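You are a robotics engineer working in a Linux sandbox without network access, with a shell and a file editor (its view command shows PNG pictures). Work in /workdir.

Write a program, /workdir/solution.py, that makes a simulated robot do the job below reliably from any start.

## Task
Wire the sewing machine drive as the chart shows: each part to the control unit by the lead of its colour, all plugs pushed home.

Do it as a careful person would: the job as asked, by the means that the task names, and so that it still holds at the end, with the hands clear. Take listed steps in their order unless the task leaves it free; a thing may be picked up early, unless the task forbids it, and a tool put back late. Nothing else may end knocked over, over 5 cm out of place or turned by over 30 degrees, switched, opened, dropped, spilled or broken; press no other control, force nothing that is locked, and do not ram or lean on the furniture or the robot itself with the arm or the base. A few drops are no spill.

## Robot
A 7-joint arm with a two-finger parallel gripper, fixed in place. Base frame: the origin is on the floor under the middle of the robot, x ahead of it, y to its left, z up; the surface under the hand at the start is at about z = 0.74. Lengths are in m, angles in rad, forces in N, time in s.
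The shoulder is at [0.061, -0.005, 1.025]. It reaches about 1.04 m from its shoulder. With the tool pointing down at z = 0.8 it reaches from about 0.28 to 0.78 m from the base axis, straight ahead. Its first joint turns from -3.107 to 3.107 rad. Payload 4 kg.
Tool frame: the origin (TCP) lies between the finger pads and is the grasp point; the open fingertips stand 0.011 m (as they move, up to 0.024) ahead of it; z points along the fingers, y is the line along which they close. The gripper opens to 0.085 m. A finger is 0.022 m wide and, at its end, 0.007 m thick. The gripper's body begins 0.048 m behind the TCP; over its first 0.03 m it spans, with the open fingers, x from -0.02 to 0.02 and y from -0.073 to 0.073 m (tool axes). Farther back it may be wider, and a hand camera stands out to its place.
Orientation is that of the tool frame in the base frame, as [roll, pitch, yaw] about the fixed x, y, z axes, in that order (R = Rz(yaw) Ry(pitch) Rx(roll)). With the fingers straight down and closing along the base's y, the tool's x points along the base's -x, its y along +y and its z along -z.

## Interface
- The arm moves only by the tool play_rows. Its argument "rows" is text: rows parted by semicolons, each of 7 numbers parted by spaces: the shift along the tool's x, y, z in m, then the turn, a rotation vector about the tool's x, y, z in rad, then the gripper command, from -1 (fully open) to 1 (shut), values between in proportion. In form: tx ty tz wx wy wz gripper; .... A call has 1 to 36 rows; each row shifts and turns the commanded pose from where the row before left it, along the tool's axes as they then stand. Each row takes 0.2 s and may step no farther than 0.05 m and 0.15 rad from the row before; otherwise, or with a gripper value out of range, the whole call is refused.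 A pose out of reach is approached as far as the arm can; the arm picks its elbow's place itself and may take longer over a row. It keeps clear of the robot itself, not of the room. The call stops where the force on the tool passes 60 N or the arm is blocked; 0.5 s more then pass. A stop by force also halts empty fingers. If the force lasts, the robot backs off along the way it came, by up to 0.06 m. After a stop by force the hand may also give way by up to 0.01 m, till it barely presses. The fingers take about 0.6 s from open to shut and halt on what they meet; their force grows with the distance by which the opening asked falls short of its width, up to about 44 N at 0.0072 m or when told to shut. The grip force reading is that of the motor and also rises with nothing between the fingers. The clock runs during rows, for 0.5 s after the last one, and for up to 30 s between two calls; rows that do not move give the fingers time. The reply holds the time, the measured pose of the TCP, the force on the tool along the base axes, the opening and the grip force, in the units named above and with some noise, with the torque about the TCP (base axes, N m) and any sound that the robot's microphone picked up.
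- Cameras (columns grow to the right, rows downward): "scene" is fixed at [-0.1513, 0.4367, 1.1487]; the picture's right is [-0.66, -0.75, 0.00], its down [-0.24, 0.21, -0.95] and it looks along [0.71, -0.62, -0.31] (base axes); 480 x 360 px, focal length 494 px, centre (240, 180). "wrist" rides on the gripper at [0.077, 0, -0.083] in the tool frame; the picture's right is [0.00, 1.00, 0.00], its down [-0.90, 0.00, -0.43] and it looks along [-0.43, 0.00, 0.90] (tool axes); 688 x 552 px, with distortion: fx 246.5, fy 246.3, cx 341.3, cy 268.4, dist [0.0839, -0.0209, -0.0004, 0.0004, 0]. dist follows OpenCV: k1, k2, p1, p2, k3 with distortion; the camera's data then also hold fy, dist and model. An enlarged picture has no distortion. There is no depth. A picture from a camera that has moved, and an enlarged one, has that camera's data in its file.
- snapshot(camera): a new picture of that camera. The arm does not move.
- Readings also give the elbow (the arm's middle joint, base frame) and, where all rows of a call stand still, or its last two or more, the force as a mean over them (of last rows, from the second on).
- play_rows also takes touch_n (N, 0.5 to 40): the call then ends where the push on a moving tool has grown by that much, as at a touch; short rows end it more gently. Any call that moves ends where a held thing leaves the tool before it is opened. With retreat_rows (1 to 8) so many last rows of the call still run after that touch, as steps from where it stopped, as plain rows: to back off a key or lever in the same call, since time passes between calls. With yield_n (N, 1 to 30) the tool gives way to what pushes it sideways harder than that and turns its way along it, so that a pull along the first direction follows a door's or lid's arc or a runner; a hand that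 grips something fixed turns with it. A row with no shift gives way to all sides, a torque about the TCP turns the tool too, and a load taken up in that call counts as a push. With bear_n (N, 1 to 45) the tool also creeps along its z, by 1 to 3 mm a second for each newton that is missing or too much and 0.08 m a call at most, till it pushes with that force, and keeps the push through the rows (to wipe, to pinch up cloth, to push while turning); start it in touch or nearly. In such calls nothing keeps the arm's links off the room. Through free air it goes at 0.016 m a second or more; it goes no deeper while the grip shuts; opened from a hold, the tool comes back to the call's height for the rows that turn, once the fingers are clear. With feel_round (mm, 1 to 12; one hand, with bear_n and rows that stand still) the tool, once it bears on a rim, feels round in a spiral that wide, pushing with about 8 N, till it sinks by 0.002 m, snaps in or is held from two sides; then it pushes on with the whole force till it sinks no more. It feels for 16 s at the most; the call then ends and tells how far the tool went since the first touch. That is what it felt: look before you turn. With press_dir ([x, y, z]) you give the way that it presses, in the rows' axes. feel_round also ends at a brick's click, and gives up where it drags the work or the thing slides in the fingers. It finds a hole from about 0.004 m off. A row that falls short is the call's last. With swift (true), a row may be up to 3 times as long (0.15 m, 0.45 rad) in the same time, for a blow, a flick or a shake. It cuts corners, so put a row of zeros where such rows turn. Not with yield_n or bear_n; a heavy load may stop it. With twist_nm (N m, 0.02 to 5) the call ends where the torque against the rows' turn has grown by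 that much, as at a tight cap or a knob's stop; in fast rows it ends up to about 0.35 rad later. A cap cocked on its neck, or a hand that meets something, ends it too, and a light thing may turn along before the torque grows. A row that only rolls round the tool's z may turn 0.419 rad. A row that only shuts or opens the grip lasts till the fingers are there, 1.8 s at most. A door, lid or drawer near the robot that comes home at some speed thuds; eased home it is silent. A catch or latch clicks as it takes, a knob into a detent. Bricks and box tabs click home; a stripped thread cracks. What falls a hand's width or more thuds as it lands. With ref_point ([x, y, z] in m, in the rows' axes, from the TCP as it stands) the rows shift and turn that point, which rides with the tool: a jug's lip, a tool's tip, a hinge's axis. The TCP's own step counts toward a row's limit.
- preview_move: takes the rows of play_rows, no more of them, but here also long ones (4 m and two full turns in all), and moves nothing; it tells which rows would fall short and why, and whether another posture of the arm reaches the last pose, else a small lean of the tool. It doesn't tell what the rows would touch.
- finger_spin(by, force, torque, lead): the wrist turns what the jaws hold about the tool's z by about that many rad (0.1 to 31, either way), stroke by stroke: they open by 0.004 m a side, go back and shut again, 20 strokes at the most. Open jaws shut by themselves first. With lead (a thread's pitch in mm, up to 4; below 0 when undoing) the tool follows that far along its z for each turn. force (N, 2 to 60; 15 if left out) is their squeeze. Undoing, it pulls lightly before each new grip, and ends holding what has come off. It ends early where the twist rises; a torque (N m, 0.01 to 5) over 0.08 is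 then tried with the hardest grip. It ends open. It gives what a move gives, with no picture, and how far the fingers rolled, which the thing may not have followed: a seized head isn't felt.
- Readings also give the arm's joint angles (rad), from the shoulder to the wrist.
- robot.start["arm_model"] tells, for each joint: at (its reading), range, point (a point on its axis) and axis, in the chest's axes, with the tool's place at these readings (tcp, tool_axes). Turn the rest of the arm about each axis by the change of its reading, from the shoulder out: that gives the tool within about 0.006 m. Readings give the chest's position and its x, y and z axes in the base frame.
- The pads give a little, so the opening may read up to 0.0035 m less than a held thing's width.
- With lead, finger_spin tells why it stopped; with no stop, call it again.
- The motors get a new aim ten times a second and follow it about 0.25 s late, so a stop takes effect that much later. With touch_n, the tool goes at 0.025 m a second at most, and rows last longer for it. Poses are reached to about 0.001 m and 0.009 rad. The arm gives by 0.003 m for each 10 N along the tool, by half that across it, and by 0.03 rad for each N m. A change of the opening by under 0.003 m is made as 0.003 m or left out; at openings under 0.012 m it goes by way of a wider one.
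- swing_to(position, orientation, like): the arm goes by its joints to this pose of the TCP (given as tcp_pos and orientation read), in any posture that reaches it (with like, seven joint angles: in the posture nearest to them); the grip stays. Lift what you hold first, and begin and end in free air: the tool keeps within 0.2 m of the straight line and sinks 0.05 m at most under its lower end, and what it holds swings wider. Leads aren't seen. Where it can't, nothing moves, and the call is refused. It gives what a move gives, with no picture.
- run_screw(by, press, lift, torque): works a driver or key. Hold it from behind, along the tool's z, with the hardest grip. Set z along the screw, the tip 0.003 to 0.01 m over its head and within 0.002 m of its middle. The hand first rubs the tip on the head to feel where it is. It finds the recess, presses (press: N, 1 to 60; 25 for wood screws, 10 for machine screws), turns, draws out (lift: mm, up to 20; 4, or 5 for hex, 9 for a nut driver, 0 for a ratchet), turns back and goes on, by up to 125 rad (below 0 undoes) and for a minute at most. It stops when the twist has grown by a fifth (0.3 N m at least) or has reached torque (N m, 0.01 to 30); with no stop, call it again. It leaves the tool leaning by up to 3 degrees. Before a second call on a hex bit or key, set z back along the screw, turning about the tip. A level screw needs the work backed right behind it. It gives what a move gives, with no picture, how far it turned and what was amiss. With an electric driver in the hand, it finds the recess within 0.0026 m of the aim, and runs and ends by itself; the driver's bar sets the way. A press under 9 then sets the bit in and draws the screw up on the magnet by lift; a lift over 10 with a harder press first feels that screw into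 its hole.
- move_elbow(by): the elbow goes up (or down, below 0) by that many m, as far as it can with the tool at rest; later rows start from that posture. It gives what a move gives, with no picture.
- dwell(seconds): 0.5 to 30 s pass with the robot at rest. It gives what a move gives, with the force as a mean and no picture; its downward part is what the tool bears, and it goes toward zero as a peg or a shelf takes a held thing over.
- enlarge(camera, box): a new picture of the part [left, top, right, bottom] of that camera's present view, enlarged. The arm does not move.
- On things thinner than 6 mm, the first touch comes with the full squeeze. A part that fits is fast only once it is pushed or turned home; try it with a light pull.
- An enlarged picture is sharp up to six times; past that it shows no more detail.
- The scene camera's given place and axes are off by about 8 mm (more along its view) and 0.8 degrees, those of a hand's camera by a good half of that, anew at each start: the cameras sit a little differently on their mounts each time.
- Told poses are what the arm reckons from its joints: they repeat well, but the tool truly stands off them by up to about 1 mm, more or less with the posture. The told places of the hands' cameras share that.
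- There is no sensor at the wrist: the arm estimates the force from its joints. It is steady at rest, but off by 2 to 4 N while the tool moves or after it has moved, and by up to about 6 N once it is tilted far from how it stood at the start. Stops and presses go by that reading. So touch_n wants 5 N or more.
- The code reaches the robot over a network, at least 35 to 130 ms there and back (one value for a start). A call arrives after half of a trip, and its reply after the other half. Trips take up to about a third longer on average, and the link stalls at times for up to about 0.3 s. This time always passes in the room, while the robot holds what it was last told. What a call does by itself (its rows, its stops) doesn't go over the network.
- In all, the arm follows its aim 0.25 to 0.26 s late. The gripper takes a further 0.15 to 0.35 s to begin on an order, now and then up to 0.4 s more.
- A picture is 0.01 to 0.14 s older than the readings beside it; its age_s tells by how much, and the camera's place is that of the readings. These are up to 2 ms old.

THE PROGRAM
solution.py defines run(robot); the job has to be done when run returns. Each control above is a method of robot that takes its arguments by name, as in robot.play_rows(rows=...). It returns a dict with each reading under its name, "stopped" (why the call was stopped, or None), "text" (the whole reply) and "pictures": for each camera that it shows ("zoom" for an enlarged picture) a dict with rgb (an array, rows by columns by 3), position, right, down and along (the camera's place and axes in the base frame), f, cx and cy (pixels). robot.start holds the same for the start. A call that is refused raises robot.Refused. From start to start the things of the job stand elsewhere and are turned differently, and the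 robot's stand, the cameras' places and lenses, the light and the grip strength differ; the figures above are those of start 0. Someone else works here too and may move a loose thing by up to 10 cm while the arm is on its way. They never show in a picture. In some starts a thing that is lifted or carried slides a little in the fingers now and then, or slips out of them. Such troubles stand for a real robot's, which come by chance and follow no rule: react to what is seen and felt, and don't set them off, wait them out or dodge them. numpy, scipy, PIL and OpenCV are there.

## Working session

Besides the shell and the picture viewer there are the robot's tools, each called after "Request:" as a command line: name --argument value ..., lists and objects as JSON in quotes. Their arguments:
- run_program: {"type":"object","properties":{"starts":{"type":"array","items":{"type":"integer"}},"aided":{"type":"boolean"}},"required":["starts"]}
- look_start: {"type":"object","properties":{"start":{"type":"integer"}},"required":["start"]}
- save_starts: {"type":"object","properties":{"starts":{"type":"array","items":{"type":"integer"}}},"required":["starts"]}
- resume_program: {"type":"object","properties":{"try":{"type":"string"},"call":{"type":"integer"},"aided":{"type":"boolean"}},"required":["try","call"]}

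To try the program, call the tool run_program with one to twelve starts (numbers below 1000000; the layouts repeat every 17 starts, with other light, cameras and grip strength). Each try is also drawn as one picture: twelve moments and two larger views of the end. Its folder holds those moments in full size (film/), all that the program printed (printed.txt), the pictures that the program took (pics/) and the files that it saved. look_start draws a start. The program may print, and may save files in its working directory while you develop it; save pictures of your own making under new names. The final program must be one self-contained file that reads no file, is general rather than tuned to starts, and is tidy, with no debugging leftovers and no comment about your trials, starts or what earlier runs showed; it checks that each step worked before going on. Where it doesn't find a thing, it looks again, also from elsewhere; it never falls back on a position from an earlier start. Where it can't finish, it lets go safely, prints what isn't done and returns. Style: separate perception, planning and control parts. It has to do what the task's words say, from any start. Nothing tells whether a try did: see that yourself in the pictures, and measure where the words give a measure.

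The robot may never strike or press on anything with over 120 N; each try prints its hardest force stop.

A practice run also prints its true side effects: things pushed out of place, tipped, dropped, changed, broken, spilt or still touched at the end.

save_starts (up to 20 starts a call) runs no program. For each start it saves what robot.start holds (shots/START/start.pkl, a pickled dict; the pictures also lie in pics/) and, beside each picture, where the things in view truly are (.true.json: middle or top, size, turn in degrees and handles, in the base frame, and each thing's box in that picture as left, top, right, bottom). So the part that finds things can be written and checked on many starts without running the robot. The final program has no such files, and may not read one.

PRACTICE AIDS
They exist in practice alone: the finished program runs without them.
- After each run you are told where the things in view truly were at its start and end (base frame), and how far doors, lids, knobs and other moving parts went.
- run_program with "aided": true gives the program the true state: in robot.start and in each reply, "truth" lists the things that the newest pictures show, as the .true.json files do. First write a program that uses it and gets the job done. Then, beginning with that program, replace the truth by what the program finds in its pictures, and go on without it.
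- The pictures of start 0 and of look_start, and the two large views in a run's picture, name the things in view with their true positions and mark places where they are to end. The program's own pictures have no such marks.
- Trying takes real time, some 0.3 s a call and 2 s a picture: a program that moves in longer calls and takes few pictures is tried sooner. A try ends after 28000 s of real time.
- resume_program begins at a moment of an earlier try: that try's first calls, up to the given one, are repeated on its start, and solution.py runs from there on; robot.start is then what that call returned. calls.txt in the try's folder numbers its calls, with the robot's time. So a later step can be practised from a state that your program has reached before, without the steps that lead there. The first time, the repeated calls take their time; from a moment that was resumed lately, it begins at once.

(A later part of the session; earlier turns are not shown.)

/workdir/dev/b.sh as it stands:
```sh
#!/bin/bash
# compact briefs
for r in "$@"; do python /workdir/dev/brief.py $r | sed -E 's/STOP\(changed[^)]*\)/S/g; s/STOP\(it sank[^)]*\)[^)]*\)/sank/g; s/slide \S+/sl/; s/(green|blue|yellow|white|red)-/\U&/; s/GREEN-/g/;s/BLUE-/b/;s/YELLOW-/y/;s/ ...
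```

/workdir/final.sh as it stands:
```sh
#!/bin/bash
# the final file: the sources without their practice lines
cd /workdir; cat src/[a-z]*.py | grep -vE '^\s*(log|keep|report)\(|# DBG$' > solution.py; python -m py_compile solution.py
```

Request:
resume_program --try "047_start115" --call 779

```text
start 115: the program ran to its end; ended at 1988 s after 217 calls; force stops 0; side effects: none; picture: runs/052_start115/film.png
truly, at the start (base frame, m): green lead middle [0.688, 0.05, 0.743]; green plug middle [0.55, 0.083, 0.746], turned 67.0 degrees; green plug middle [0.568, 0.126, 0.746], turned 67.0 degrees; blue lead middle [0.565, 0.05, 0.743]; blue plug middle [0.464, 0.151, 0.746], turned 36.0 degrees; blue plug middle [0.501, 0.177, 0.746], turned 36.0 degrees; yellow lead middle [0.297, 0.288, 0.743]; yellow plug middle [0.41, 0.203, 0.746], turned -117.0 degrees; yellow plug middle [0.431, 0.244, 0.746], turned -117.0 degrees; white lead middle [0.237, 0.472, 0.743]; white plug middle [0.366, 0.419, 0.746], turned -103.0 degrees; white plug middle [0.376, 0.464, 0.746], turned -103.0 degrees; red lead middle [0.591, 0.205, 0.743]; red plug middle [0.47, 0.275, 0.746], turned 50.0 degrees; red plug middle [0.499, 0.31, 0.746], turned 50.0 degrees; wiring chart middle [0.653, 0.606, 0.873], turned -45.0 degrees
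truly, at the end (base frame, m): green lead middle [0.339, 0.419, 0.76]; green plug middle [0.287, 0.577, 0.782], turned -44.0 degrees; green plug middle [0.464, 0.399, 0.782], turned -44.0 degrees; blue lead middle [0.355, 0.344, 0.76]; blue plug middle [0.393, 0.471, 0.782], turned -45.0 degrees; blue plug middle [0.494, 0.37, 0.782], turned -45.0 degrees; yellow lead middle [0.537, 0.18, 0.775]; yellow plug middle [0.647, 0.216, 0.782], turned -46.0 degrees; yellow plug middle [0.524, 0.34, 0.782], turned 135.0 degrees; white lead middle [0.592, 0.132, 0.758]; white plug middle [0.78, 0.081, 0.782], turned -45.0 degrees; white plug middle [0.551, 0.309, 0.782], turned -46.0 degrees; red lead middle [0.578, 0.128, 0.766]; red plug middle [0.582, 0.279, 0.782], turned -44.0 degrees; red plug middle [0.717, 0.144, 0.782], turned -46.0 degrees; wiring chart middle [0.653, 0.606, 0.873], turned -45.0 degrees
8 steps; open: []
```

```bash
cd /workdir && dev/b.sh 052_start115; ./final.sh && python dev/lint.py && mkdir -p src_053 && cp src/* src_053/ && cp solution.py dev/final_053.py && diff solution.py dev/final_046.py
```

```text
== 052_start115;m0p3 yu g144 put;m1p8 yu IND169 put;m2p13 yu g118 put;m3p19 yu g82 put;m4p24 yu IND136 put;m5p29 yu g83 put;m6p34 yu IND127 put;m7p40 yu g0 STOP(it sank and bears again, or is) feel F34s 0.2 |;
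undefined []
long []
['    value = np.log(picture.max(2) + 20)', '    shades = np.log(view.rgb + 10) @ np.float32([[0.33, 0.33, 0.33], [2, 0, -2], [-1, 2, -1]]).T']
1076,1078c1076,1077
< def stands_on_edge(colour, plug, width):
<     """Whether a plug with a flat tip was seen on edge, or is that narrow in the fingers."""
<     return colour in FLAT_TIPPED and (abs(own_roll(colour, plug)) > 0.5 or abs(width - BODY_HEIGHT) < 0.001)
---
> def stands_on_edge(colour, plug):
>     return colour in FLAT_TIPPED and abs(own_roll(colour, plug)) > 0.5
1465c1464
<     MOST_STEPS, MOST_TRIES, MOST_PULLS, MOST_INSPECTIONS = 90, 32, 3, 5
---
>     MOST_STEPS, MOST_TRIES, MOST_PULLS, MOST_INSPECTIONS = 70, 20, 3, 5
1616,1619c1615
<         """Looks closely at one plug after the other until one is easy to grip. Returns the one to take.
< 
<         The longer a lead gives trouble, the more cramped a grip is accepted.
<         """
---
>         """Looks closely at one plug after the other until one is easy to grip. Returns the one to take."""
1626c1622
<                 choice.grasp = self.choose(grasps, MOST_COST + 10 * max(0, self.tries[colour] - 4))
---
>                 choice.grasp = self.choose(grasps, MOST_COST)
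1817c1813
<             self.fetch(colour, choice.rough if self.tries[colour] % 3 else None)
---
>             self.fetch(colour, choice.rough if plug or self.tries[colour] % 3 else None)
1829c1825
<         elif stands_on_edge(colour, plug, arm.width):
---
>         elif stands_on_edge(colour, plug):
```

Request:
run_program --starts '[83,85,88,120,121,125,126,127,131,132,133,147]'

```text
start 83: the program ran to its end; ended at 1319 s after 678 calls; force stops 0; side effects: none; picture: runs/053_start83/film.png
truly, at the start (base frame, m): green lead middle [0.507, 0.175, 0.743]; green plug middle [0.398, 0.265, 0.746], turned 41.0 degrees; green plug middle [0.432, 0.296, 0.746], turned 41.0 degrees; blue lead middle [0.531, 0.034, 0.743]; blue plug middle [0.417, 0.119, 0.746], turned 44.0 degrees; blue plug middle [0.45, 0.151, 0.746], turned 44.0 degrees; yellow lead middle [0.119, 0.537, 0.743]; yellow plug middle [0.178, 0.408, 0.746], turned -147.0 degrees; yellow plug middle [0.213, 0.432, 0.746], turned -145.0 degrees; white lead middle [0.185, 0.556, 0.744]; white plug middle [0.291, 0.468, 0.746], turned -121.0 degrees; white plug middle [0.314, 0.501, 0.746], turned -117.0 degrees; red lead middle [0.593, 0.249, 0.743]; red plug middle [0.477, 0.313, 0.746], turned 64.0 degrees; red plug middle [0.497, 0.355, 0.746], turned 64.0 degrees
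truly, at the end (base frame, m): green lead middle [0.268, 0.435, 0.77]; green plug middle [0.251, 0.612, 0.782], turned 136.0 degrees; green plug middle [0.429, 0.435, 0.782], turned -45.0 degrees; blue lead middle [0.302, 0.381, 0.761]; blue plug middle [0.358, 0.506, 0.782], turned -45.0 degrees; blue plug middle [0.459, 0.405, 0.782], turned -45.0 degrees; yellow lead middle [0.467, 0.214, 0.763]; yellow plug middle [0.612, 0.252, 0.782], turned -46.0 degrees; yellow plug middle [0.488, 0.375, 0.782], turned -45.0 degrees; white lead middle [0.617, 0.215, 0.759]; white plug middle [0.516, 0.344, 0.781], turned -45.0 degrees; white plug middle [0.744, 0.116, 0.782], turned -2.0 degrees; red lead middle [0.539, 0.167, 0.768]; red plug middle [0.546, 0.314, 0.782], turned -44.0 degrees; red plug middle [0.681, 0.18, 0.782], turned -45.0 degrees; wiring chart middle [0.662, 0.613, 0.873], turned -39.0 degrees
All ten plugs are home.

start 85: the program ran to its end; ended at 1206 s after 651 calls; force stops 0; side effects: none; picture: runs/053_start85/film.png
truly, at the start (base frame, m): green lead middle [0.446, -0.425, 0.743]; green plug middle [0.39, -0.295, 0.746], turned 14.0 degrees; green plug middle [0.434, -0.284, 0.746], turned 14.0 degrees; blue lead middle [0.332, -0.365, 0.743]; blue plug middle [0.303, -0.225, 0.746], turned 2.0 degrees; blue plug middle [0.349, -0.224, 0.746], turned 2.0 degrees; yellow lead middle [0.409, -0.016, 0.743]; yellow plug middle [0.369, -0.148, 0.746], turned 166.0 degrees; yellow plug middle [0.413, -0.16, 0.746], turned 166.0 degrees; white lead middle [0.465, 0.157, 0.743]; white plug middle [0.462, 0.017, 0.746], turned -172.0 degrees; white plug middle [0.507, 0.023, 0.746], turned -172.0 degrees; red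 lead middle [0.543, -0.388, 0.743]; red plug middle [0.493, -0.273, 0.746], turned 35.0 degrees; red plug middle [0.531, -0.246, 0.746], turned 35.0 degrees
truly, at the end (base frame, m): green lead middle [0.485, 0.074, 0.76]; green plug middle [0.56, 0.204, 0.782], turned -88.0 degrees; green plug middle [0.56, -0.046, 0.782], turned -91.0 degrees; blue lead middle [0.428, -0.02, 0.756]; blue plug middle [0.561, 0.055, 0.782], turned -90.0 degrees; blue plug middle [0.561, -0.088, 0.782], turned -90.0 degrees; yellow lead middle [0.428, -0.221, 0.76]; yellow plug middle [0.56, -0.305, 0.782], turned -90.0 degrees; yellow plug middle [0.56, -0.13, 0.782], turned -90.0 degrees; white lead middle [0.463, -0.314, 0.758]; white plug middle [0.558, -0.495, 0.781], turned -90.0 degrees; white plug middle [0.559, -0.172, 0.782], turned -90.0 degrees; red lead middle [0.433, -0.292, 0.757]; red plug middle [0.559, -0.214, 0.782], turned -89.0 degrees; red plug middle [0.559, -0.405, 0.782], turned -90.0 degrees; wiring chart middle [0.823, -0.114, 0.873], turned -85.0 degrees
Setback: something is in the fingers' way
Setback: stopped in row 9: the force on the tool changed by as much as was asked
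Setback: something is in the fingers' way
All ten plugs are home.

start 88: the program ran to its end; ended at 1264 s after 653 calls; force stops 0; side effects: none; picture: runs/053_start88/film.png
truly, at the start (base frame, m): green lead middle [0.716, -0.047, 0.744]; green plug middle [0.612, 0.042, 0.746], turned 40.0 degrees; green plug middle [0.631, 0.069, 0.746], turned 40.0 degrees; blue lead middle [0.679, -0.083, 0.743]; blue plug middle [0.549, -0.027, 0.746], turned 58.0 degrees; blue plug middle [0.573, 0.011, 0.746], turned 52.0 degrees; yellow lead middle [0.399, 0.296, 0.743]; yellow plug middle [0.478, 0.179, 0.746], turned -136.0 degrees; yellow plug middle [0.511, 0.21, 0.746], turned -136.0 degrees; white lead middle [0.32, 0.504, 0.743]; white plug middle [0.387, 0.381, 0.746], turned -142.0 degrees; white plug middle [0.423, 0.409, 0.746], turned -142.0 degrees; red lead middle [0.771, 0.027, 0.743]; red plug middle [0.654, 0.103, 0.746], turned 48.0 degrees; red plug middle [0.685, 0.137, 0.746], turned 48.0 degrees; wiring chart middle [0.84, 0.419, 0.873], turned -45.0 degrees
truly, at the end (base frame, m): green lead middle [0.378, 0.348, 0.76]; green plug middle [0.357, 0.506, 0.782], turned -45.0 degrees; green plug middle [0.535, 0.328, 0.782], turned -45.0 degrees; blue lead middle [0.418, 0.255, 0.76]; blue plug middle [0.464, 0.4, 0.782], turned -45.0 degrees; blue plug middle [0.565, 0.299, 0.782], turned -45.0 degrees; yellow lead middle [0.559, 0.118, 0.759]; yellow plug middle [0.718, 0.145, 0.782], turned -45.0 degrees; yellow plug middle [0.594, 0.269, 0.782], turned -45.0 degrees; white lead middle [0.656, 0.054, 0.757]; white plug middle [0.851, 0.01, 0.782], turned -45.0 degrees; white plug middle [0.623, 0.238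, 0.781], turned -44.0 degrees; red lead middle [0.635, 0.048, 0.763]; red plug middle [0.787, 0.074, 0.782], turned 135.0 degrees; red plug middle [0.652, 0.208, 0.782], turned 136.0 degrees; wiring chart middle [0.84, 0.419, 0.873], turned -45.0 degrees
Setback: the fingers closed to 0.0 mm
Setback: the fingers closed to 0.0 mm
Setback: no way to grip the cable
Setback: the plug isn't in the fingers as it should be
All ten plugs are home.

start 120: the program ran to its end; ended at 1396 s after 733 calls; force stops 0; side effects: none; picture: runs/053_start120/film.png
truly, at the start (base frame, m): green lead middle [0.473, -0.532, 0.744]; green plug middle [0.448, -0.388, 0.746], turned 0.0 degrees; green plug middle [0.503, -0.396, 0.747], turned 2.0 degrees; blue lead middle [0.305, -0.31, 0.743]; blue plug middle [0.31, -0.168, 0.746], turned -12.0 degrees; blue plug middle [0.355, -0.177, 0.746], turned -12.0 degrees; yellow lead middle [0.304, 0.168, 0.743]; yellow plug middle [0.348, 0.033, 0.746], turned -152.0 degrees; yellow plug middle [0.388, 0.055, 0.746], turned -152.0 degrees; white lead middle [0.46, 0.015, 0.743]; white plug middle [0.483, -0.125, 0.746], turned -154.0 degrees; white plug middle [0.524, -0.105, 0.746], turned -154.0 degrees; red lead middle [0.493, -0.384, 0.743]; red plug middle [0.461, -0.249, 0.746], turned 3.0 degrees; red plug middle [0.507, -0.244, 0.746], turned 3.0 degrees
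truly, at the end (base frame, m): green lead middle [0.447, 0.046, 0.757]; green plug middle [0.56, 0.204, 0.782], turned -88.0 degrees; green plug middle [0.56, -0.046, 0.782], turned -90.0 degrees; blue lead middle [0.476, -0.036, 0.77]; blue plug middle [0.561, -0.089, 0.782], turned -89.0 degrees; blue plug middle [0.561, 0.055, 0.782], turned -53.0 degrees; yellow lead middle [0.428, -0.218, 0.76]; yellow plug middle [0.56, -0.305, 0.782], turned -91.0 degrees; yellow plug middle [0.56, -0.13, 0.782], turned -90.0 degrees; white lead middle [0.455, -0.338, 0.763]; white plug middle [0.558, -0.495, 0.782], turned -50.0 degrees; white plug middle [0.559, -0.172, 0.782], turned -89.0 degrees; red lead middle [0.431, -0.308, 0.757]; red plug middle [0.559, -0.214, 0.782], turned -90.0 degrees; red plug middle [0.559, -0.405, 0.782], turned -90.0 degrees; wiring chart middle [0.852, -0.161, 0.873], turned -85.0 degrees
Setback: no free stretch of the lead is in sight
Setback: stopped in row 12: the force on the tool changed by as much as was asked
Setback: the plug didn't find its socket
All ten plugs are home.

start 121: the program ran to its end; ended at 1197 s after 659 calls; force stops 0; side effects: none; picture: runs/053_start121/film.png
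truly, at the start (base frame, m): green lead middle [0.702, 0.005, 0.743]; green plug middle [0.574, 0.066, 0.746], turned 55.0 degrees; green plug middle [0.601, 0.103, 0.746], turned 55.0 degrees; blue lead middle [0.549, 0.191, 0.743]; blue plug middle [0.408, 0.214, 0.746], turned 71.0 degrees; blue plug middle [0.423, 0.257, 0.746], turned 71.0 degrees; yellow lead middle [0.254, 0.291, 0.743]; yellow plug middle [0.325, 0.168, 0.746], turned -141.0 degrees; yellow plug middle [0.36, 0.197, 0.746], turned -141.0 degrees; white lead middle [0.323, 0.512, 0.743]; white plug middle [0.398, 0.393, 0.746], turned -139.0 degrees; white plug middle [0.432, 0.424, 0.746], turned -139.0 degrees; red lead middle [0.628, 0.178, 0.744]; red plug middle [0.499, 0.215, 0.746], turned 73.0 degrees; red plug middle [0.512, 0.259, 0.746], turned 73.0 degrees
truly, at the end (base frame, m): green lead middle [0.298, 0.399, 0.758]; green plug middle [0.286, 0.577, 0.782], turned -45.0 degrees; green plug middle [0.464, 0.4, 0.782], turned -46.0 degrees; blue lead middle [0.352, 0.322, 0.758]; blue plug middle [0.393, 0.471, 0.782], turned -45.0 degrees; blue plug middle [0.494, 0.37, 0.782], turned -45.0 degrees; yellow lead middle [0.503, 0.175, 0.762]; yellow plug middle [0.647, 0.216, 0.782], turned -45.0 degrees; yellow plug middle [0.524, 0.34, 0.782], turned -45.0 degrees; white lead middle [0.595, 0.117, 0.758]; white plug middle [0.78, 0.081, 0.782], turned -46.0 degrees; white plug middle [0.552, 0.309, 0.782], turned -44.0 degrees; red lead middle [0.56, 0.155, 0.774]; red plug middle [0.581, 0.279, 0.782], turned -45.0 degrees; red plug middle [0.717, 0.144, 0.782], turned -45.0 degrees; wiring chart middle [0.703, 0.522, 0.873], turned -50.0 degrees
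All ten plugs are home.

start 125: the program ran to its end; ended at 1736 s after 974 calls; force stops 0; side effects: none; picture: runs/053_start125/film.png
truly, at the start (base frame, m): green lead middle [0.533, 0.133, 0.744]; green plug middle [0.436, 0.235, 0.746], turned 38.0 degrees; green plug middle [0.472, 0.261, 0.746], turned 35.0 degrees; blue lead middle [0.485, 0.096, 0.744]; blue plug middle [0.363, 0.169, 0.746], turned 52.0 degrees; blue plug middle [0.386, 0.196, 0.746], turned 49.0 degrees; yellow lead middle [0.176, 0.352, 0.743]; yellow plug middle [0.265, 0.241, 0.746], turned -132.0 degrees; yellow plug middle [0.295, 0.276, 0.746], turned -132.0 degrees; white lead middle [0.303, 0.445, 0.743]; white plug middle [0.362, 0.318, 0.746], turned -146.0 degrees; white plug middle [0.4, 0.344, 0.746], turned -146.0 degrees; red lead middle [0.664, 0.116, 0.743]; red plug middle [0.555, 0.204, 0.746], turned 42.0 degrees; red plug middle [0.589, 0.234, 0.746], turned 42.0 degrees
truly, at the end (base frame, m): green lead middle [0.291, 0.401, 0.762]; green plug middle [0.286, 0.577, 0.782], turned -45.0 degrees; green plug middle [0.464, 0.399, 0.782], turned -46.0 degrees; blue lead middle [0.359, 0.33, 0.77]; blue plug middle [0.393, 0.471, 0.782], turned -45.0 degrees; blue plug middle [0.494, 0.37, 0.782], turned 135.0 degrees; yellow lead middle [0.492, 0.184, 0.76]; yellow plug middle [0.647, 0.216, 0.782], turned -45.0 degrees; yellow plug middle [0.523, 0.34, 0.782], turned -44.0 degrees; white lead middle [0.611, 0.134, 0.764]; white plug middle [0.78, 0.081, 0.782], turned -45.0 degrees; white plug middle [0.552, 0.309, 0.782], turned -44.0 degrees; red lead middle [0.558, 0.122, 0.756]; red plug middle [0.582, 0.279, 0.782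], turned -45.0 degrees; red plug middle [0.717, 0.144, 0.782], turned -45.0 degrees; wiring chart middle [0.733, 0.506, 0.873], turned -55.0 degrees
Setback: something is in the fingers' way
Setback: something is in the fingers' way
Setback: something is in the fingers' way
Setback: something is in the fingers' way
Setback: something is in the fingers' way
Setback: something is in the fingers' way
Setback: the fingers closed to 0.0 mm
Setback: something is in the fingers' way
Setback: something is in the fingers' way
Setback: the fingers closed to 0.0 mm
Setback: something is in the fingers' way
Setback: out of reach
Setback: out of reach
Setback: out of reach
All ten plugs are home.

start 126: the program ran to its end; ended at 2155 s after 1238 calls; force stops 0; side effects: none; picture: runs/053_start126/film.png
truly, at the start (base frame, m): green lead middle [0.678, -0.026, 0.744]; green plug middle [0.568, 0.066, 0.746], turned 42.0 degrees; green plug middle [0.606, 0.095, 0.747], turned 39.0 degrees; blue lead middle [0.585, -0.013, 0.743]; blue plug middle [0.463, 0.045, 0.746], turned 68.0 degrees; blue plug middle [0.481, 0.087, 0.746], turned 68.0 degrees; yellow lead middle [0.248, 0.242, 0.743]; yellow plug middle [0.372, 0.173, 0.746], turned -110.0 degrees; yellow plug middle [0.387, 0.217, 0.746], turned -110.0 degrees; white lead middle [0.369, 0.316, 0.743]; white plug middle [0.475, 0.224, 0.746], turned -121.0 degrees; white plug middle [0.499, 0.264, 0.746], turned -121.0 degrees; red lead middle [0.649, 0.107, 0.743]; red plug middle [0.574, 0.22, 0.746], turned 21.0 degrees; red plug middle [0.613, 0.246, 0.746], turned 21.0 degrees
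truly, at the end (base frame, m): green lead middle [0.323, 0.367, 0.757]; green plug middle [0.322, 0.541, 0.782], turned -44.0 degrees; green plug middle [0.498, 0.364, 0.782], turned -47.0 degrees; blue lead middle [0.476, 0.272, 0.763]; blue plug middle [0.428, 0.435, 0.782], turned -44.0 degrees; blue plug middle [0.529, 0.334, 0.782], turned -44.0 degrees; yellow lead middle [0.544, 0.23, 0.769]; yellow plug middle [0.683, 0.181, 0.782], turned -45.0 degrees; yellow plug middle [0.559, 0.304, 0.782], turned 135.0 degrees; white lead middle [0.622, 0.124, 0.765]; white plug middle [0.816, 0.045, 0.781], turned -45.0 degrees; white plug middle [0.587, 0.274, 0.781], turned -45.0 degrees; red lead middle [0.576, 0.127, 0.755]; red plug middle [0.617, 0.244, 0.782], turned -45.0 degrees; red plug middle [0.751, 0.109, 0.782], turned -47.0 degrees; wiring chart middle [0.761, 0.469, 0.873], turned -47.0 degrees
Setback: the fingers closed to 3.3 mm
Setback: no free stretch of the lead is in sight
Setback: stopped in row 10: the force on the tool changed by as much as was asked
Setback: stopped in row 6: the force on the tool changed by as much as was asked
Setback: something is in the fingers' way
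Setback: the plug isn't in the fingers as it should be
Setback: stopped in row 12: the force on the tool changed by as much as was asked
Setback: something is in the fingers' way
Setback: something is in the fingers' way
Setback: something is in the fingers' way
Setback: something is in the fingers' way
Setback: something is in the fingers' way
Setback: something is in the fingers' way
Setback: something is in the fingers' way
Setback: something is in the fingers' way
Setback: something is in the fingers' way
Setback: the fingers closed to 3.7 mm
All ten plugs are home.

start 127: the program ran to its end; ended at 1141 s after 612 calls; force stops 0; side effects: none; picture: runs/053_start127/film.png
truly, at the start (base frame, m): green lead middle [0.702, 0.034, 0.743]; green plug middle [0.568, 0.079, 0.746], turned 62.0 degrees; green plug middle [0.59, 0.12, 0.746], turned 62.0 degrees; blue lead middle [0.484, 0.094, 0.743]; blue plug middle [0.365, 0.172, 0.746], turned 47.0 degrees; blue plug middle [0.396, 0.206, 0.746], turned 47.0 degrees; yellow lead middle [0.344, 0.323, 0.743]; yellow plug middle [0.43, 0.238, 0.746], turned -154.0 degrees; yellow plug middle [0.471, 0.258, 0.746], turned -154.0 degrees; white lead middle [0.233, 0.444, 0.743]; white plug middle [0.336, 0.349, 0.746], turned -123.0 degrees; white plug middle [0.361, 0.388, 0.746], turned -123.0 degrees; red lead middle [0.57, 0.077, 0.747]; red plug middle [0.515, 0.204, 0.746], turned 13.0 degrees; red plug middle [0.56, 0.214, 0.746], turned 13.0 degrees
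truly, at the end (base frame, m): green lead middle [0.397, 0.407, 0.768]; green plug middle [0.287, 0.576, 0.782], turned -43.0 degrees; green plug middle [0.464, 0.399, 0.782], turned -43.0 degrees; blue lead middle [0.354, 0.334, 0.762]; blue plug middle [0.494, 0.37, 0.782], turned -45.0 degrees; blue plug middle [0.393, 0.471, 0.782], turned -45.0 degrees; yellow lead middle [0.517, 0.171, 0.767]; yellow plug middle [0.647, 0.216, 0.782], turned -46.0 degrees; yellow plug middle [0.524, 0.34, 0.782], turned -45.0 degrees; white lead middle [0.608, 0.202, 0.779]; white plug middle [0.779, 0.081, 0.782], turned 136.0 degrees; white plug middle [0.552, 0.308, 0.782], turned -44.0 degrees; red lead middle [0.559, 0.119, 0.761]; red plug middle [0.582, 0.279, 0.782], turned -45.0 degrees; red plug middle [0.717, 0.144, 0.782], turned -45.0 degrees
Setback: the plug isn't in the fingers as it should be
Setback: something is in the fingers' way
Setback: something is in the fingers' way
All ten plugs are home.

start 131: the program ran to its end; ended at 1766 s after 842 calls; force stops 0; side effects: none; picture: runs/053_start131/film.png
truly, at the start (base frame, m): green lead middle [0.432, -0.32, 0.743]; green plug middle [0.4, -0.18, 0.746], turned 7.0 degrees; green plug middle [0.419, -0.186, 0.746], turned 16.0 degrees; blue lead middle [0.281, -0.334, 0.742]; blue plug middle [0.304, -0.194, 0.746], turned -19.0 degrees; blue plug middle [0.348, -0.208, 0.746], turned -19.0 degrees; yellow lead middle [0.432, 0.045, 0.743]; yellow plug middle [0.356, -0.074, 0.746], turned 160.0 degrees; yellow plug middle [0.398, -0.094, 0.746], turned 156.0 degrees; white lead middle [0.432, 0.139, 0.745]; white plug middle [0.482, 0.01, 0.747], turned -148.0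 degrees; white plug middle [0.517, 0.026, 0.747], turned -153.0 degrees; red lead middle [0.498, -0.227, 0.743]; red plug middle [0.503, -0.09, 0.746], turned -6.0 degrees; red plug middle [0.549, -0.094, 0.746], turned -14.0 degrees
truly, at the end (base frame, m): green lead middle [0.457, 0.119, 0.766]; green plug middle [0.56, 0.004, 0.782], turned 90.0 degrees; green plug middle [0.561, 0.255, 0.782], turned -90.0 degrees; blue lead middle [0.439, -0.005, 0.759]; blue plug middle [0.561, 0.105, 0.782], turned -90.0 degrees; blue plug middle [0.561, -0.038, 0.782], turned -90.0 degrees; yellow lead middle [0.454, -0.132, 0.77]; yellow plug middle [0.56, -0.255, 0.782], turned -92.0 degrees; yellow plug middle [0.56, -0.08, 0.782], turned 90.0 degrees; white lead middle [0.477, -0.287, 0.764]; white plug middle [0.559, -0.445, 0.782], turned -90.0 degrees; white plug middle [0.558, -0.123, 0.782], turned -89.0 degrees; red lead middle [0.453, -0.269, 0.76]; red plug middle [0.559, -0.164, 0.782], turned -89.0 degrees; red plug middle [0.559, -0.355, 0.782], turned -91.0 degrees; wiring chart middle [0.842, -0.077, 0.873], turned -84.0 degrees
Setback: something is in the fingers' way
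Setback: something is in the fingers' way
Setback: out of reach
All ten plugs are home.

start 132: the program ran to its end; ended at 1070 s after 556 calls; force stops 0; side effects: none; picture: runs/053_start132/film.png
truly, at the start (base frame, m): green lead middle [0.688, 0.05, 0.743]; green plug middle [0.55, 0.083, 0.746], turned 67.0 degrees; green plug middle [0.568, 0.126, 0.746], turned 67.0 degrees; blue lead middle [0.565, 0.05, 0.743]; blue plug middle [0.464, 0.151, 0.746], turned 36.0 degrees; blue plug middle [0.501, 0.177, 0.746], turned 36.0 degrees; yellow lead middle [0.297, 0.288, 0.743]; yellow plug middle [0.41, 0.203, 0.746], turned -117.0 degrees; yellow plug middle [0.431, 0.244, 0.746], turned -117.0 degrees; white lead middle [0.237, 0.472, 0.743]; white plug middle [0.366, 0.419, 0.746], turned -103.0 degrees; white plug middle [0.376, 0.464, 0.746], turned -103.0 degrees; red lead middle [0.591, 0.205, 0.743]; red plug middle [0.47, 0.275, 0.746], turned 50.0 degrees; red plug middle [0.499, 0.31, 0.746], turned 50.0 degrees
truly, at the end (base frame, m): green lead middle [0.321, 0.438, 0.757]; green plug middle [0.287, 0.576, 0.782], turned -43.0 degrees; green plug middle [0.464, 0.4, 0.782], turned -46.0 degrees; blue lead middle [0.352, 0.342, 0.758]; blue plug middle [0.393, 0.471, 0.782], turned -45.0 degrees; blue plug middle [0.494, 0.37, 0.782], turned -45.0 degrees; yellow lead middle [0.491, 0.185, 0.76]; yellow plug middle [0.647, 0.216, 0.782], turned -45.0 degrees; yellow plug middle [0.524, 0.34, 0.782], turned -45.0 degrees; white lead middle [0.623, 0.153, 0.772]; white plug middle [0.552, 0.309, 0.782], turned -43.0 degrees; white plug middle [0.78, 0.081, 0.782], turned -56.0 degrees; red lead middle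 [0.577, 0.131, 0.766]; red plug middle [0.582, 0.279, 0.782], turned -44.0 degrees; red plug middle [0.717, 0.144, 0.782], turned -45.0 degrees; wiring chart middle [0.653, 0.606, 0.873], turned -45.0 degrees
All ten plugs are home.

start 133: the program ran to its end; ended at 1349 s after 720 calls; force stops 0; side effects: none; picture: runs/053_start133/film.png
truly, at the start (base frame, m): green lead middle [0.639, -0.009, 0.743]; green plug middle [0.532, 0.083, 0.746], turned 40.0 degrees; green plug middle [0.567, 0.113, 0.746], turned 40.0 degrees; blue lead middle [0.481, 0.045, 0.743]; blue plug middle [0.383, 0.147, 0.746], turned 34.0 degrees; blue plug middle [0.421, 0.173, 0.746], turned 34.0 degrees; yellow lead middle [0.329, 0.353, 0.743]; yellow plug middle [0.419, 0.244, 0.746], turned -131.0 degrees; yellow plug middle [0.449, 0.279, 0.746], turned -131.0 degrees; white lead middle [0.322, 0.5, 0.743]; white plug middle [0.41, 0.391, 0.746], turned -132.0 degrees; white plug middle [0.441, 0.425, 0.746], turned -132.0 degrees; red lead middle [0.599, 0.122, 0.743]; red plug middle [0.514, 0.236, 0.746], turned 7.0 degrees; red plug middle [0.559, 0.242, 0.746], turned 7.0 degrees
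truly, at the end (base frame, m): green lead middle [0.387, 0.401, 0.759]; green plug middle [0.287, 0.577, 0.782], turned -45.0 degrees; green plug middle [0.464, 0.398, 0.782], turned -43.0 degrees; blue lead middle [0.379, 0.308, 0.761]; blue plug middle [0.393, 0.471, 0.782], turned -44.0 degrees; blue plug middle [0.494, 0.37, 0.782], turned -45.0 degrees; yellow lead middle [0.497, 0.236, 0.775]; yellow plug middle [0.647, 0.216, 0.782], turned 134.0 degrees; yellow plug middle [0.524, 0.339, 0.782], turned -45.0 degrees; white lead middle [0.595, 0.192, 0.768]; white plug middle [0.78, 0.081, 0.781], turned -47.0 degrees; white plug middle [0.552, 0.309, 0.781], turned -45.0 degrees; red lead middle [0.55, 0.208, 0.763]; red plug middle [0.582, 0.279, 0.781], turned -45.0 degrees; red plug middle [0.716, 0.144, 0.782], turned -46.0 degrees; wiring chart middle [0.657, 0.57, 0.873], turned -35.0 degrees
Setback: something is in the fingers' way
All ten plugs are home.

start 147: the program ran to its end; ended at 1386 s after 703 calls; force stops 0; side effects: none; picture: runs/053_start147/film.png
truly, at the start (base frame, m): green lead middle [0.679, -0.014, 0.743]; green plug middle [0.601, 0.104, 0.747], turned 24.0 degrees; green plug middle [0.64, 0.121, 0.746], turned 26.0 degrees; blue lead middle [0.531, 0.177, 0.743]; blue plug middle [0.407, 0.198, 0.746], turned 72.0 degrees; blue plug middle [0.422, 0.241, 0.746], turned 72.0 degrees; yellow lead middle [0.359, 0.335, 0.743]; yellow plug middle [0.484, 0.268, 0.746], turned -108.0 degrees; yellow plug middle [0.499, 0.312, 0.746], turned -108.0 degrees; white lead middle [0.381, 0.504, 0.743]; white plug middle [0.474, 0.41, 0.746], turned -141.0 degrees; white plug middle [0.502, 0.428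, 0.746], turned -145.0 degrees; red lead middle [0.668, 0.149, 0.743]; red plug middle [0.565, 0.243, 0.746], turned 38.0 degrees; red plug middle [0.601, 0.271, 0.746], turned 38.0 degrees
truly, at the end (base frame, m): green lead middle [0.459, 0.406, 0.769]; green plug middle [0.358, 0.576, 0.782], turned -43.0 degrees; green plug middle [0.535, 0.399, 0.782], turned -43.0 degrees; blue lead middle [0.423, 0.336, 0.76]; blue plug middle [0.464, 0.471, 0.782], turned -45.0 degrees; blue plug middle [0.565, 0.37, 0.782], turned -45.0 degrees; yellow lead middle [0.587, 0.2, 0.766]; yellow plug middle [0.718, 0.216, 0.782], turned -45.0 degrees; yellow plug middle [0.594, 0.34, 0.782], turned -44.0 degrees; white lead middle [0.66, 0.18, 0.766]; white plug middle [0.85, 0.081, 0.782], turned -47.0 degrees; white plug middle [0.622, 0.309, 0.782], turned -47.0 degrees; red lead middle [0.621, 0.197, 0.77]; red plug middle [0.651, 0.28, 0.782], turned 131.0 degrees; red plug middle [0.787, 0.145, 0.782], turned -48.0 degrees; wiring chart middle [0.813, 0.515, 0.873], turned -48.0 degrees
All ten plugs are home.
```

```bash
cd /workdir && cmp solution.py dev/final_053.py && cmp solution.py runs/053_start83/solution.py && echo same
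grep -nE "DBG|log\(|keep\(|report\(|pickle|traceback|open\(|truth|start [0-9]|trial" solution.py | grep -v "np.log" | head; grep -n "^import\|^from" solution.py
for r in runs/053_*; do echo $r $(grep -ciE "left the|thud|slid" $r/calls.txt $r/printed.txt | tr '\n' ' ' | sed 's#runs/[^ ]*/##g'); done
python - <<'EOF'
import cv2,glob,numpy as np,os
T=[]
for s in (83,120,132):
    fs=sorted(glob.glob(f'/workdir/runs/053_start{s}/pics/*zoom*.png'),key=lambda f:int(os.path.basename(f).split('_')[0]))[-10:]
    T.append(np.vstack([np.hstack([cv2.resize(cv2.imread(f),(260,170)) for f in fs[i:i+5]]) for i in (0,5)]))
cv2.imwrite('/workdir/dev/end053.png',np.vstack(T))
EOF
```

```text
same
6:from contextlib import suppress
7:from dataclasses import dataclass, replace
8:from functools import cache, cached_property
9:from itertools import combinations, permutations, product
11:import cv2
12:import numpy as np
13:from scipy.ndimage import gaussian_filter, gaussian_filter1d, label
14:from scipy.optimize import least_squares
15:from scipy.spatial.transform import Rotation
runs/053_start120 calls.txt:0 printed.txt:0
runs/053_start121 calls.txt:0 printed.txt:0
runs/053_start125 calls.txt:0 printed.txt:0
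runs/053_start126 calls.txt:0 printed.txt:0
runs/053_start127 calls.txt:0 printed.txt:0
runs/053_start131 calls.txt:0 printed.txt:0
runs/053_start132 calls.txt:0 printed.txt:0
runs/053_start133 calls.txt:0 printed.txt:0
runs/053_start147 calls.txt:0 printed.txt:0
runs/053_start83 calls.txt:0 printed.txt:0
runs/053_start85 calls.txt:0 printed.txt:0
runs/053_start88 calls.txt:0 printed.txt:0
```

View /workdir/dev/end053.png

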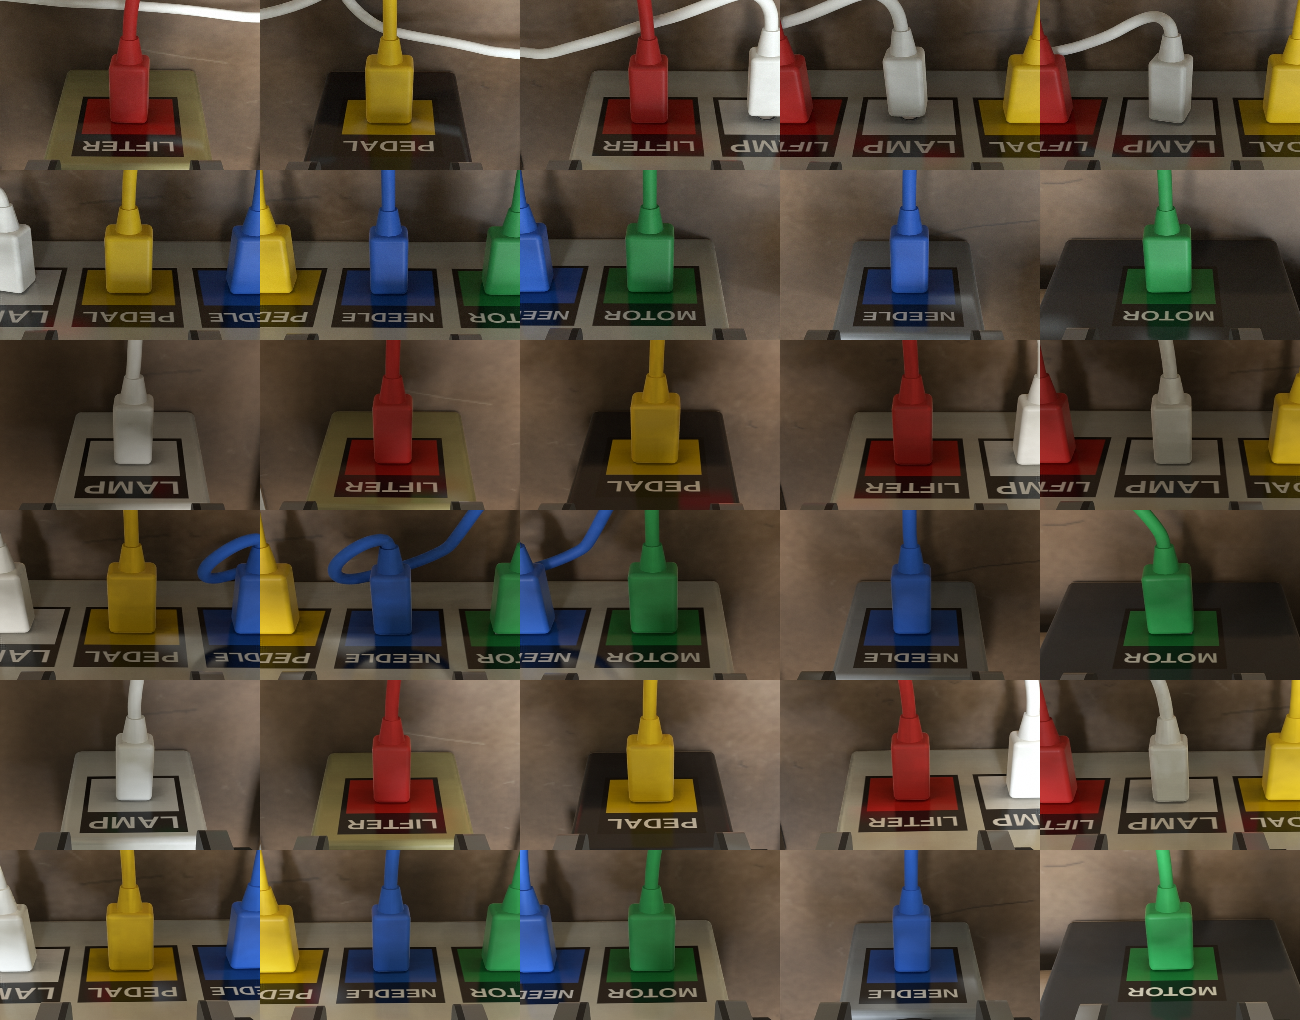

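View /workdir/runs/053_start126/film.png

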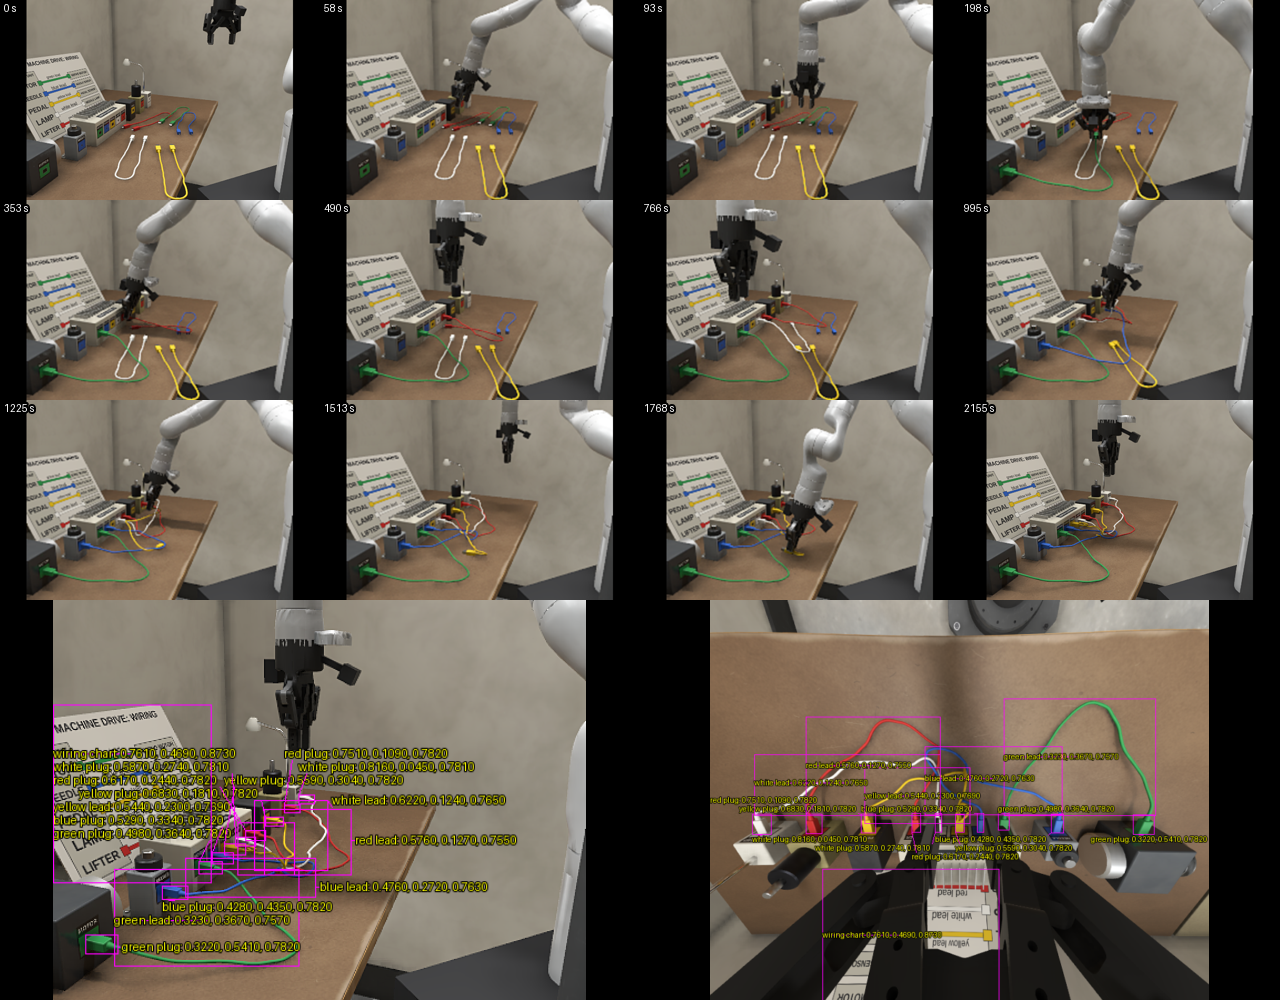

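```bash
cd /workdir && python - <<'EOF'
import cv2,glob,numpy as np,os
fs=sorted(glob.glob('/workdir/runs/053_start83/pics/*zoom*.png'),key=lambda f:int(os.path.basename(f).split('_')[0]))[-12:-10]
cv2.imwrite('/workdir/dev/end053b.png',np.hstack([cv2.resize(cv2.imread(f),(520,380)) for f in fs]))
EOF
cat runs/053_*/printed.txt | grep Setback | sed -E 's/[0-9.]+/N/g' | sort | uniq -c; grep -l "isn't in the fingers" runs/053_*/printed.txt; grep -l Setback runs/053_*/printed.txt | wc -l
```

```text
      2 Setback: no free stretch of the lead is in sight
      1 Setback: no way to grip the cable
      4 Setback: out of reach
     26 Setback: something is in the fingers' way
      5 Setback: stopped in row N: the force on the tool changed by as much as was asked
      6 Setback: the fingers closed to N mm
      1 Setback: the plug didn't find its socket
      3 Setback: the plug isn't in the fingers as it should be
runs/053_start126/printed.txt
runs/053_start127/printed.txt
runs/053_start88/printed.txt
8
```

View /workdir/dev/end053b.png

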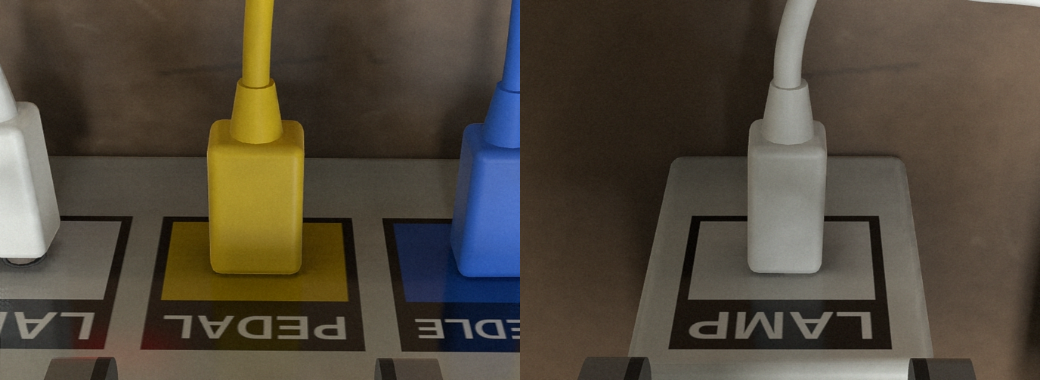

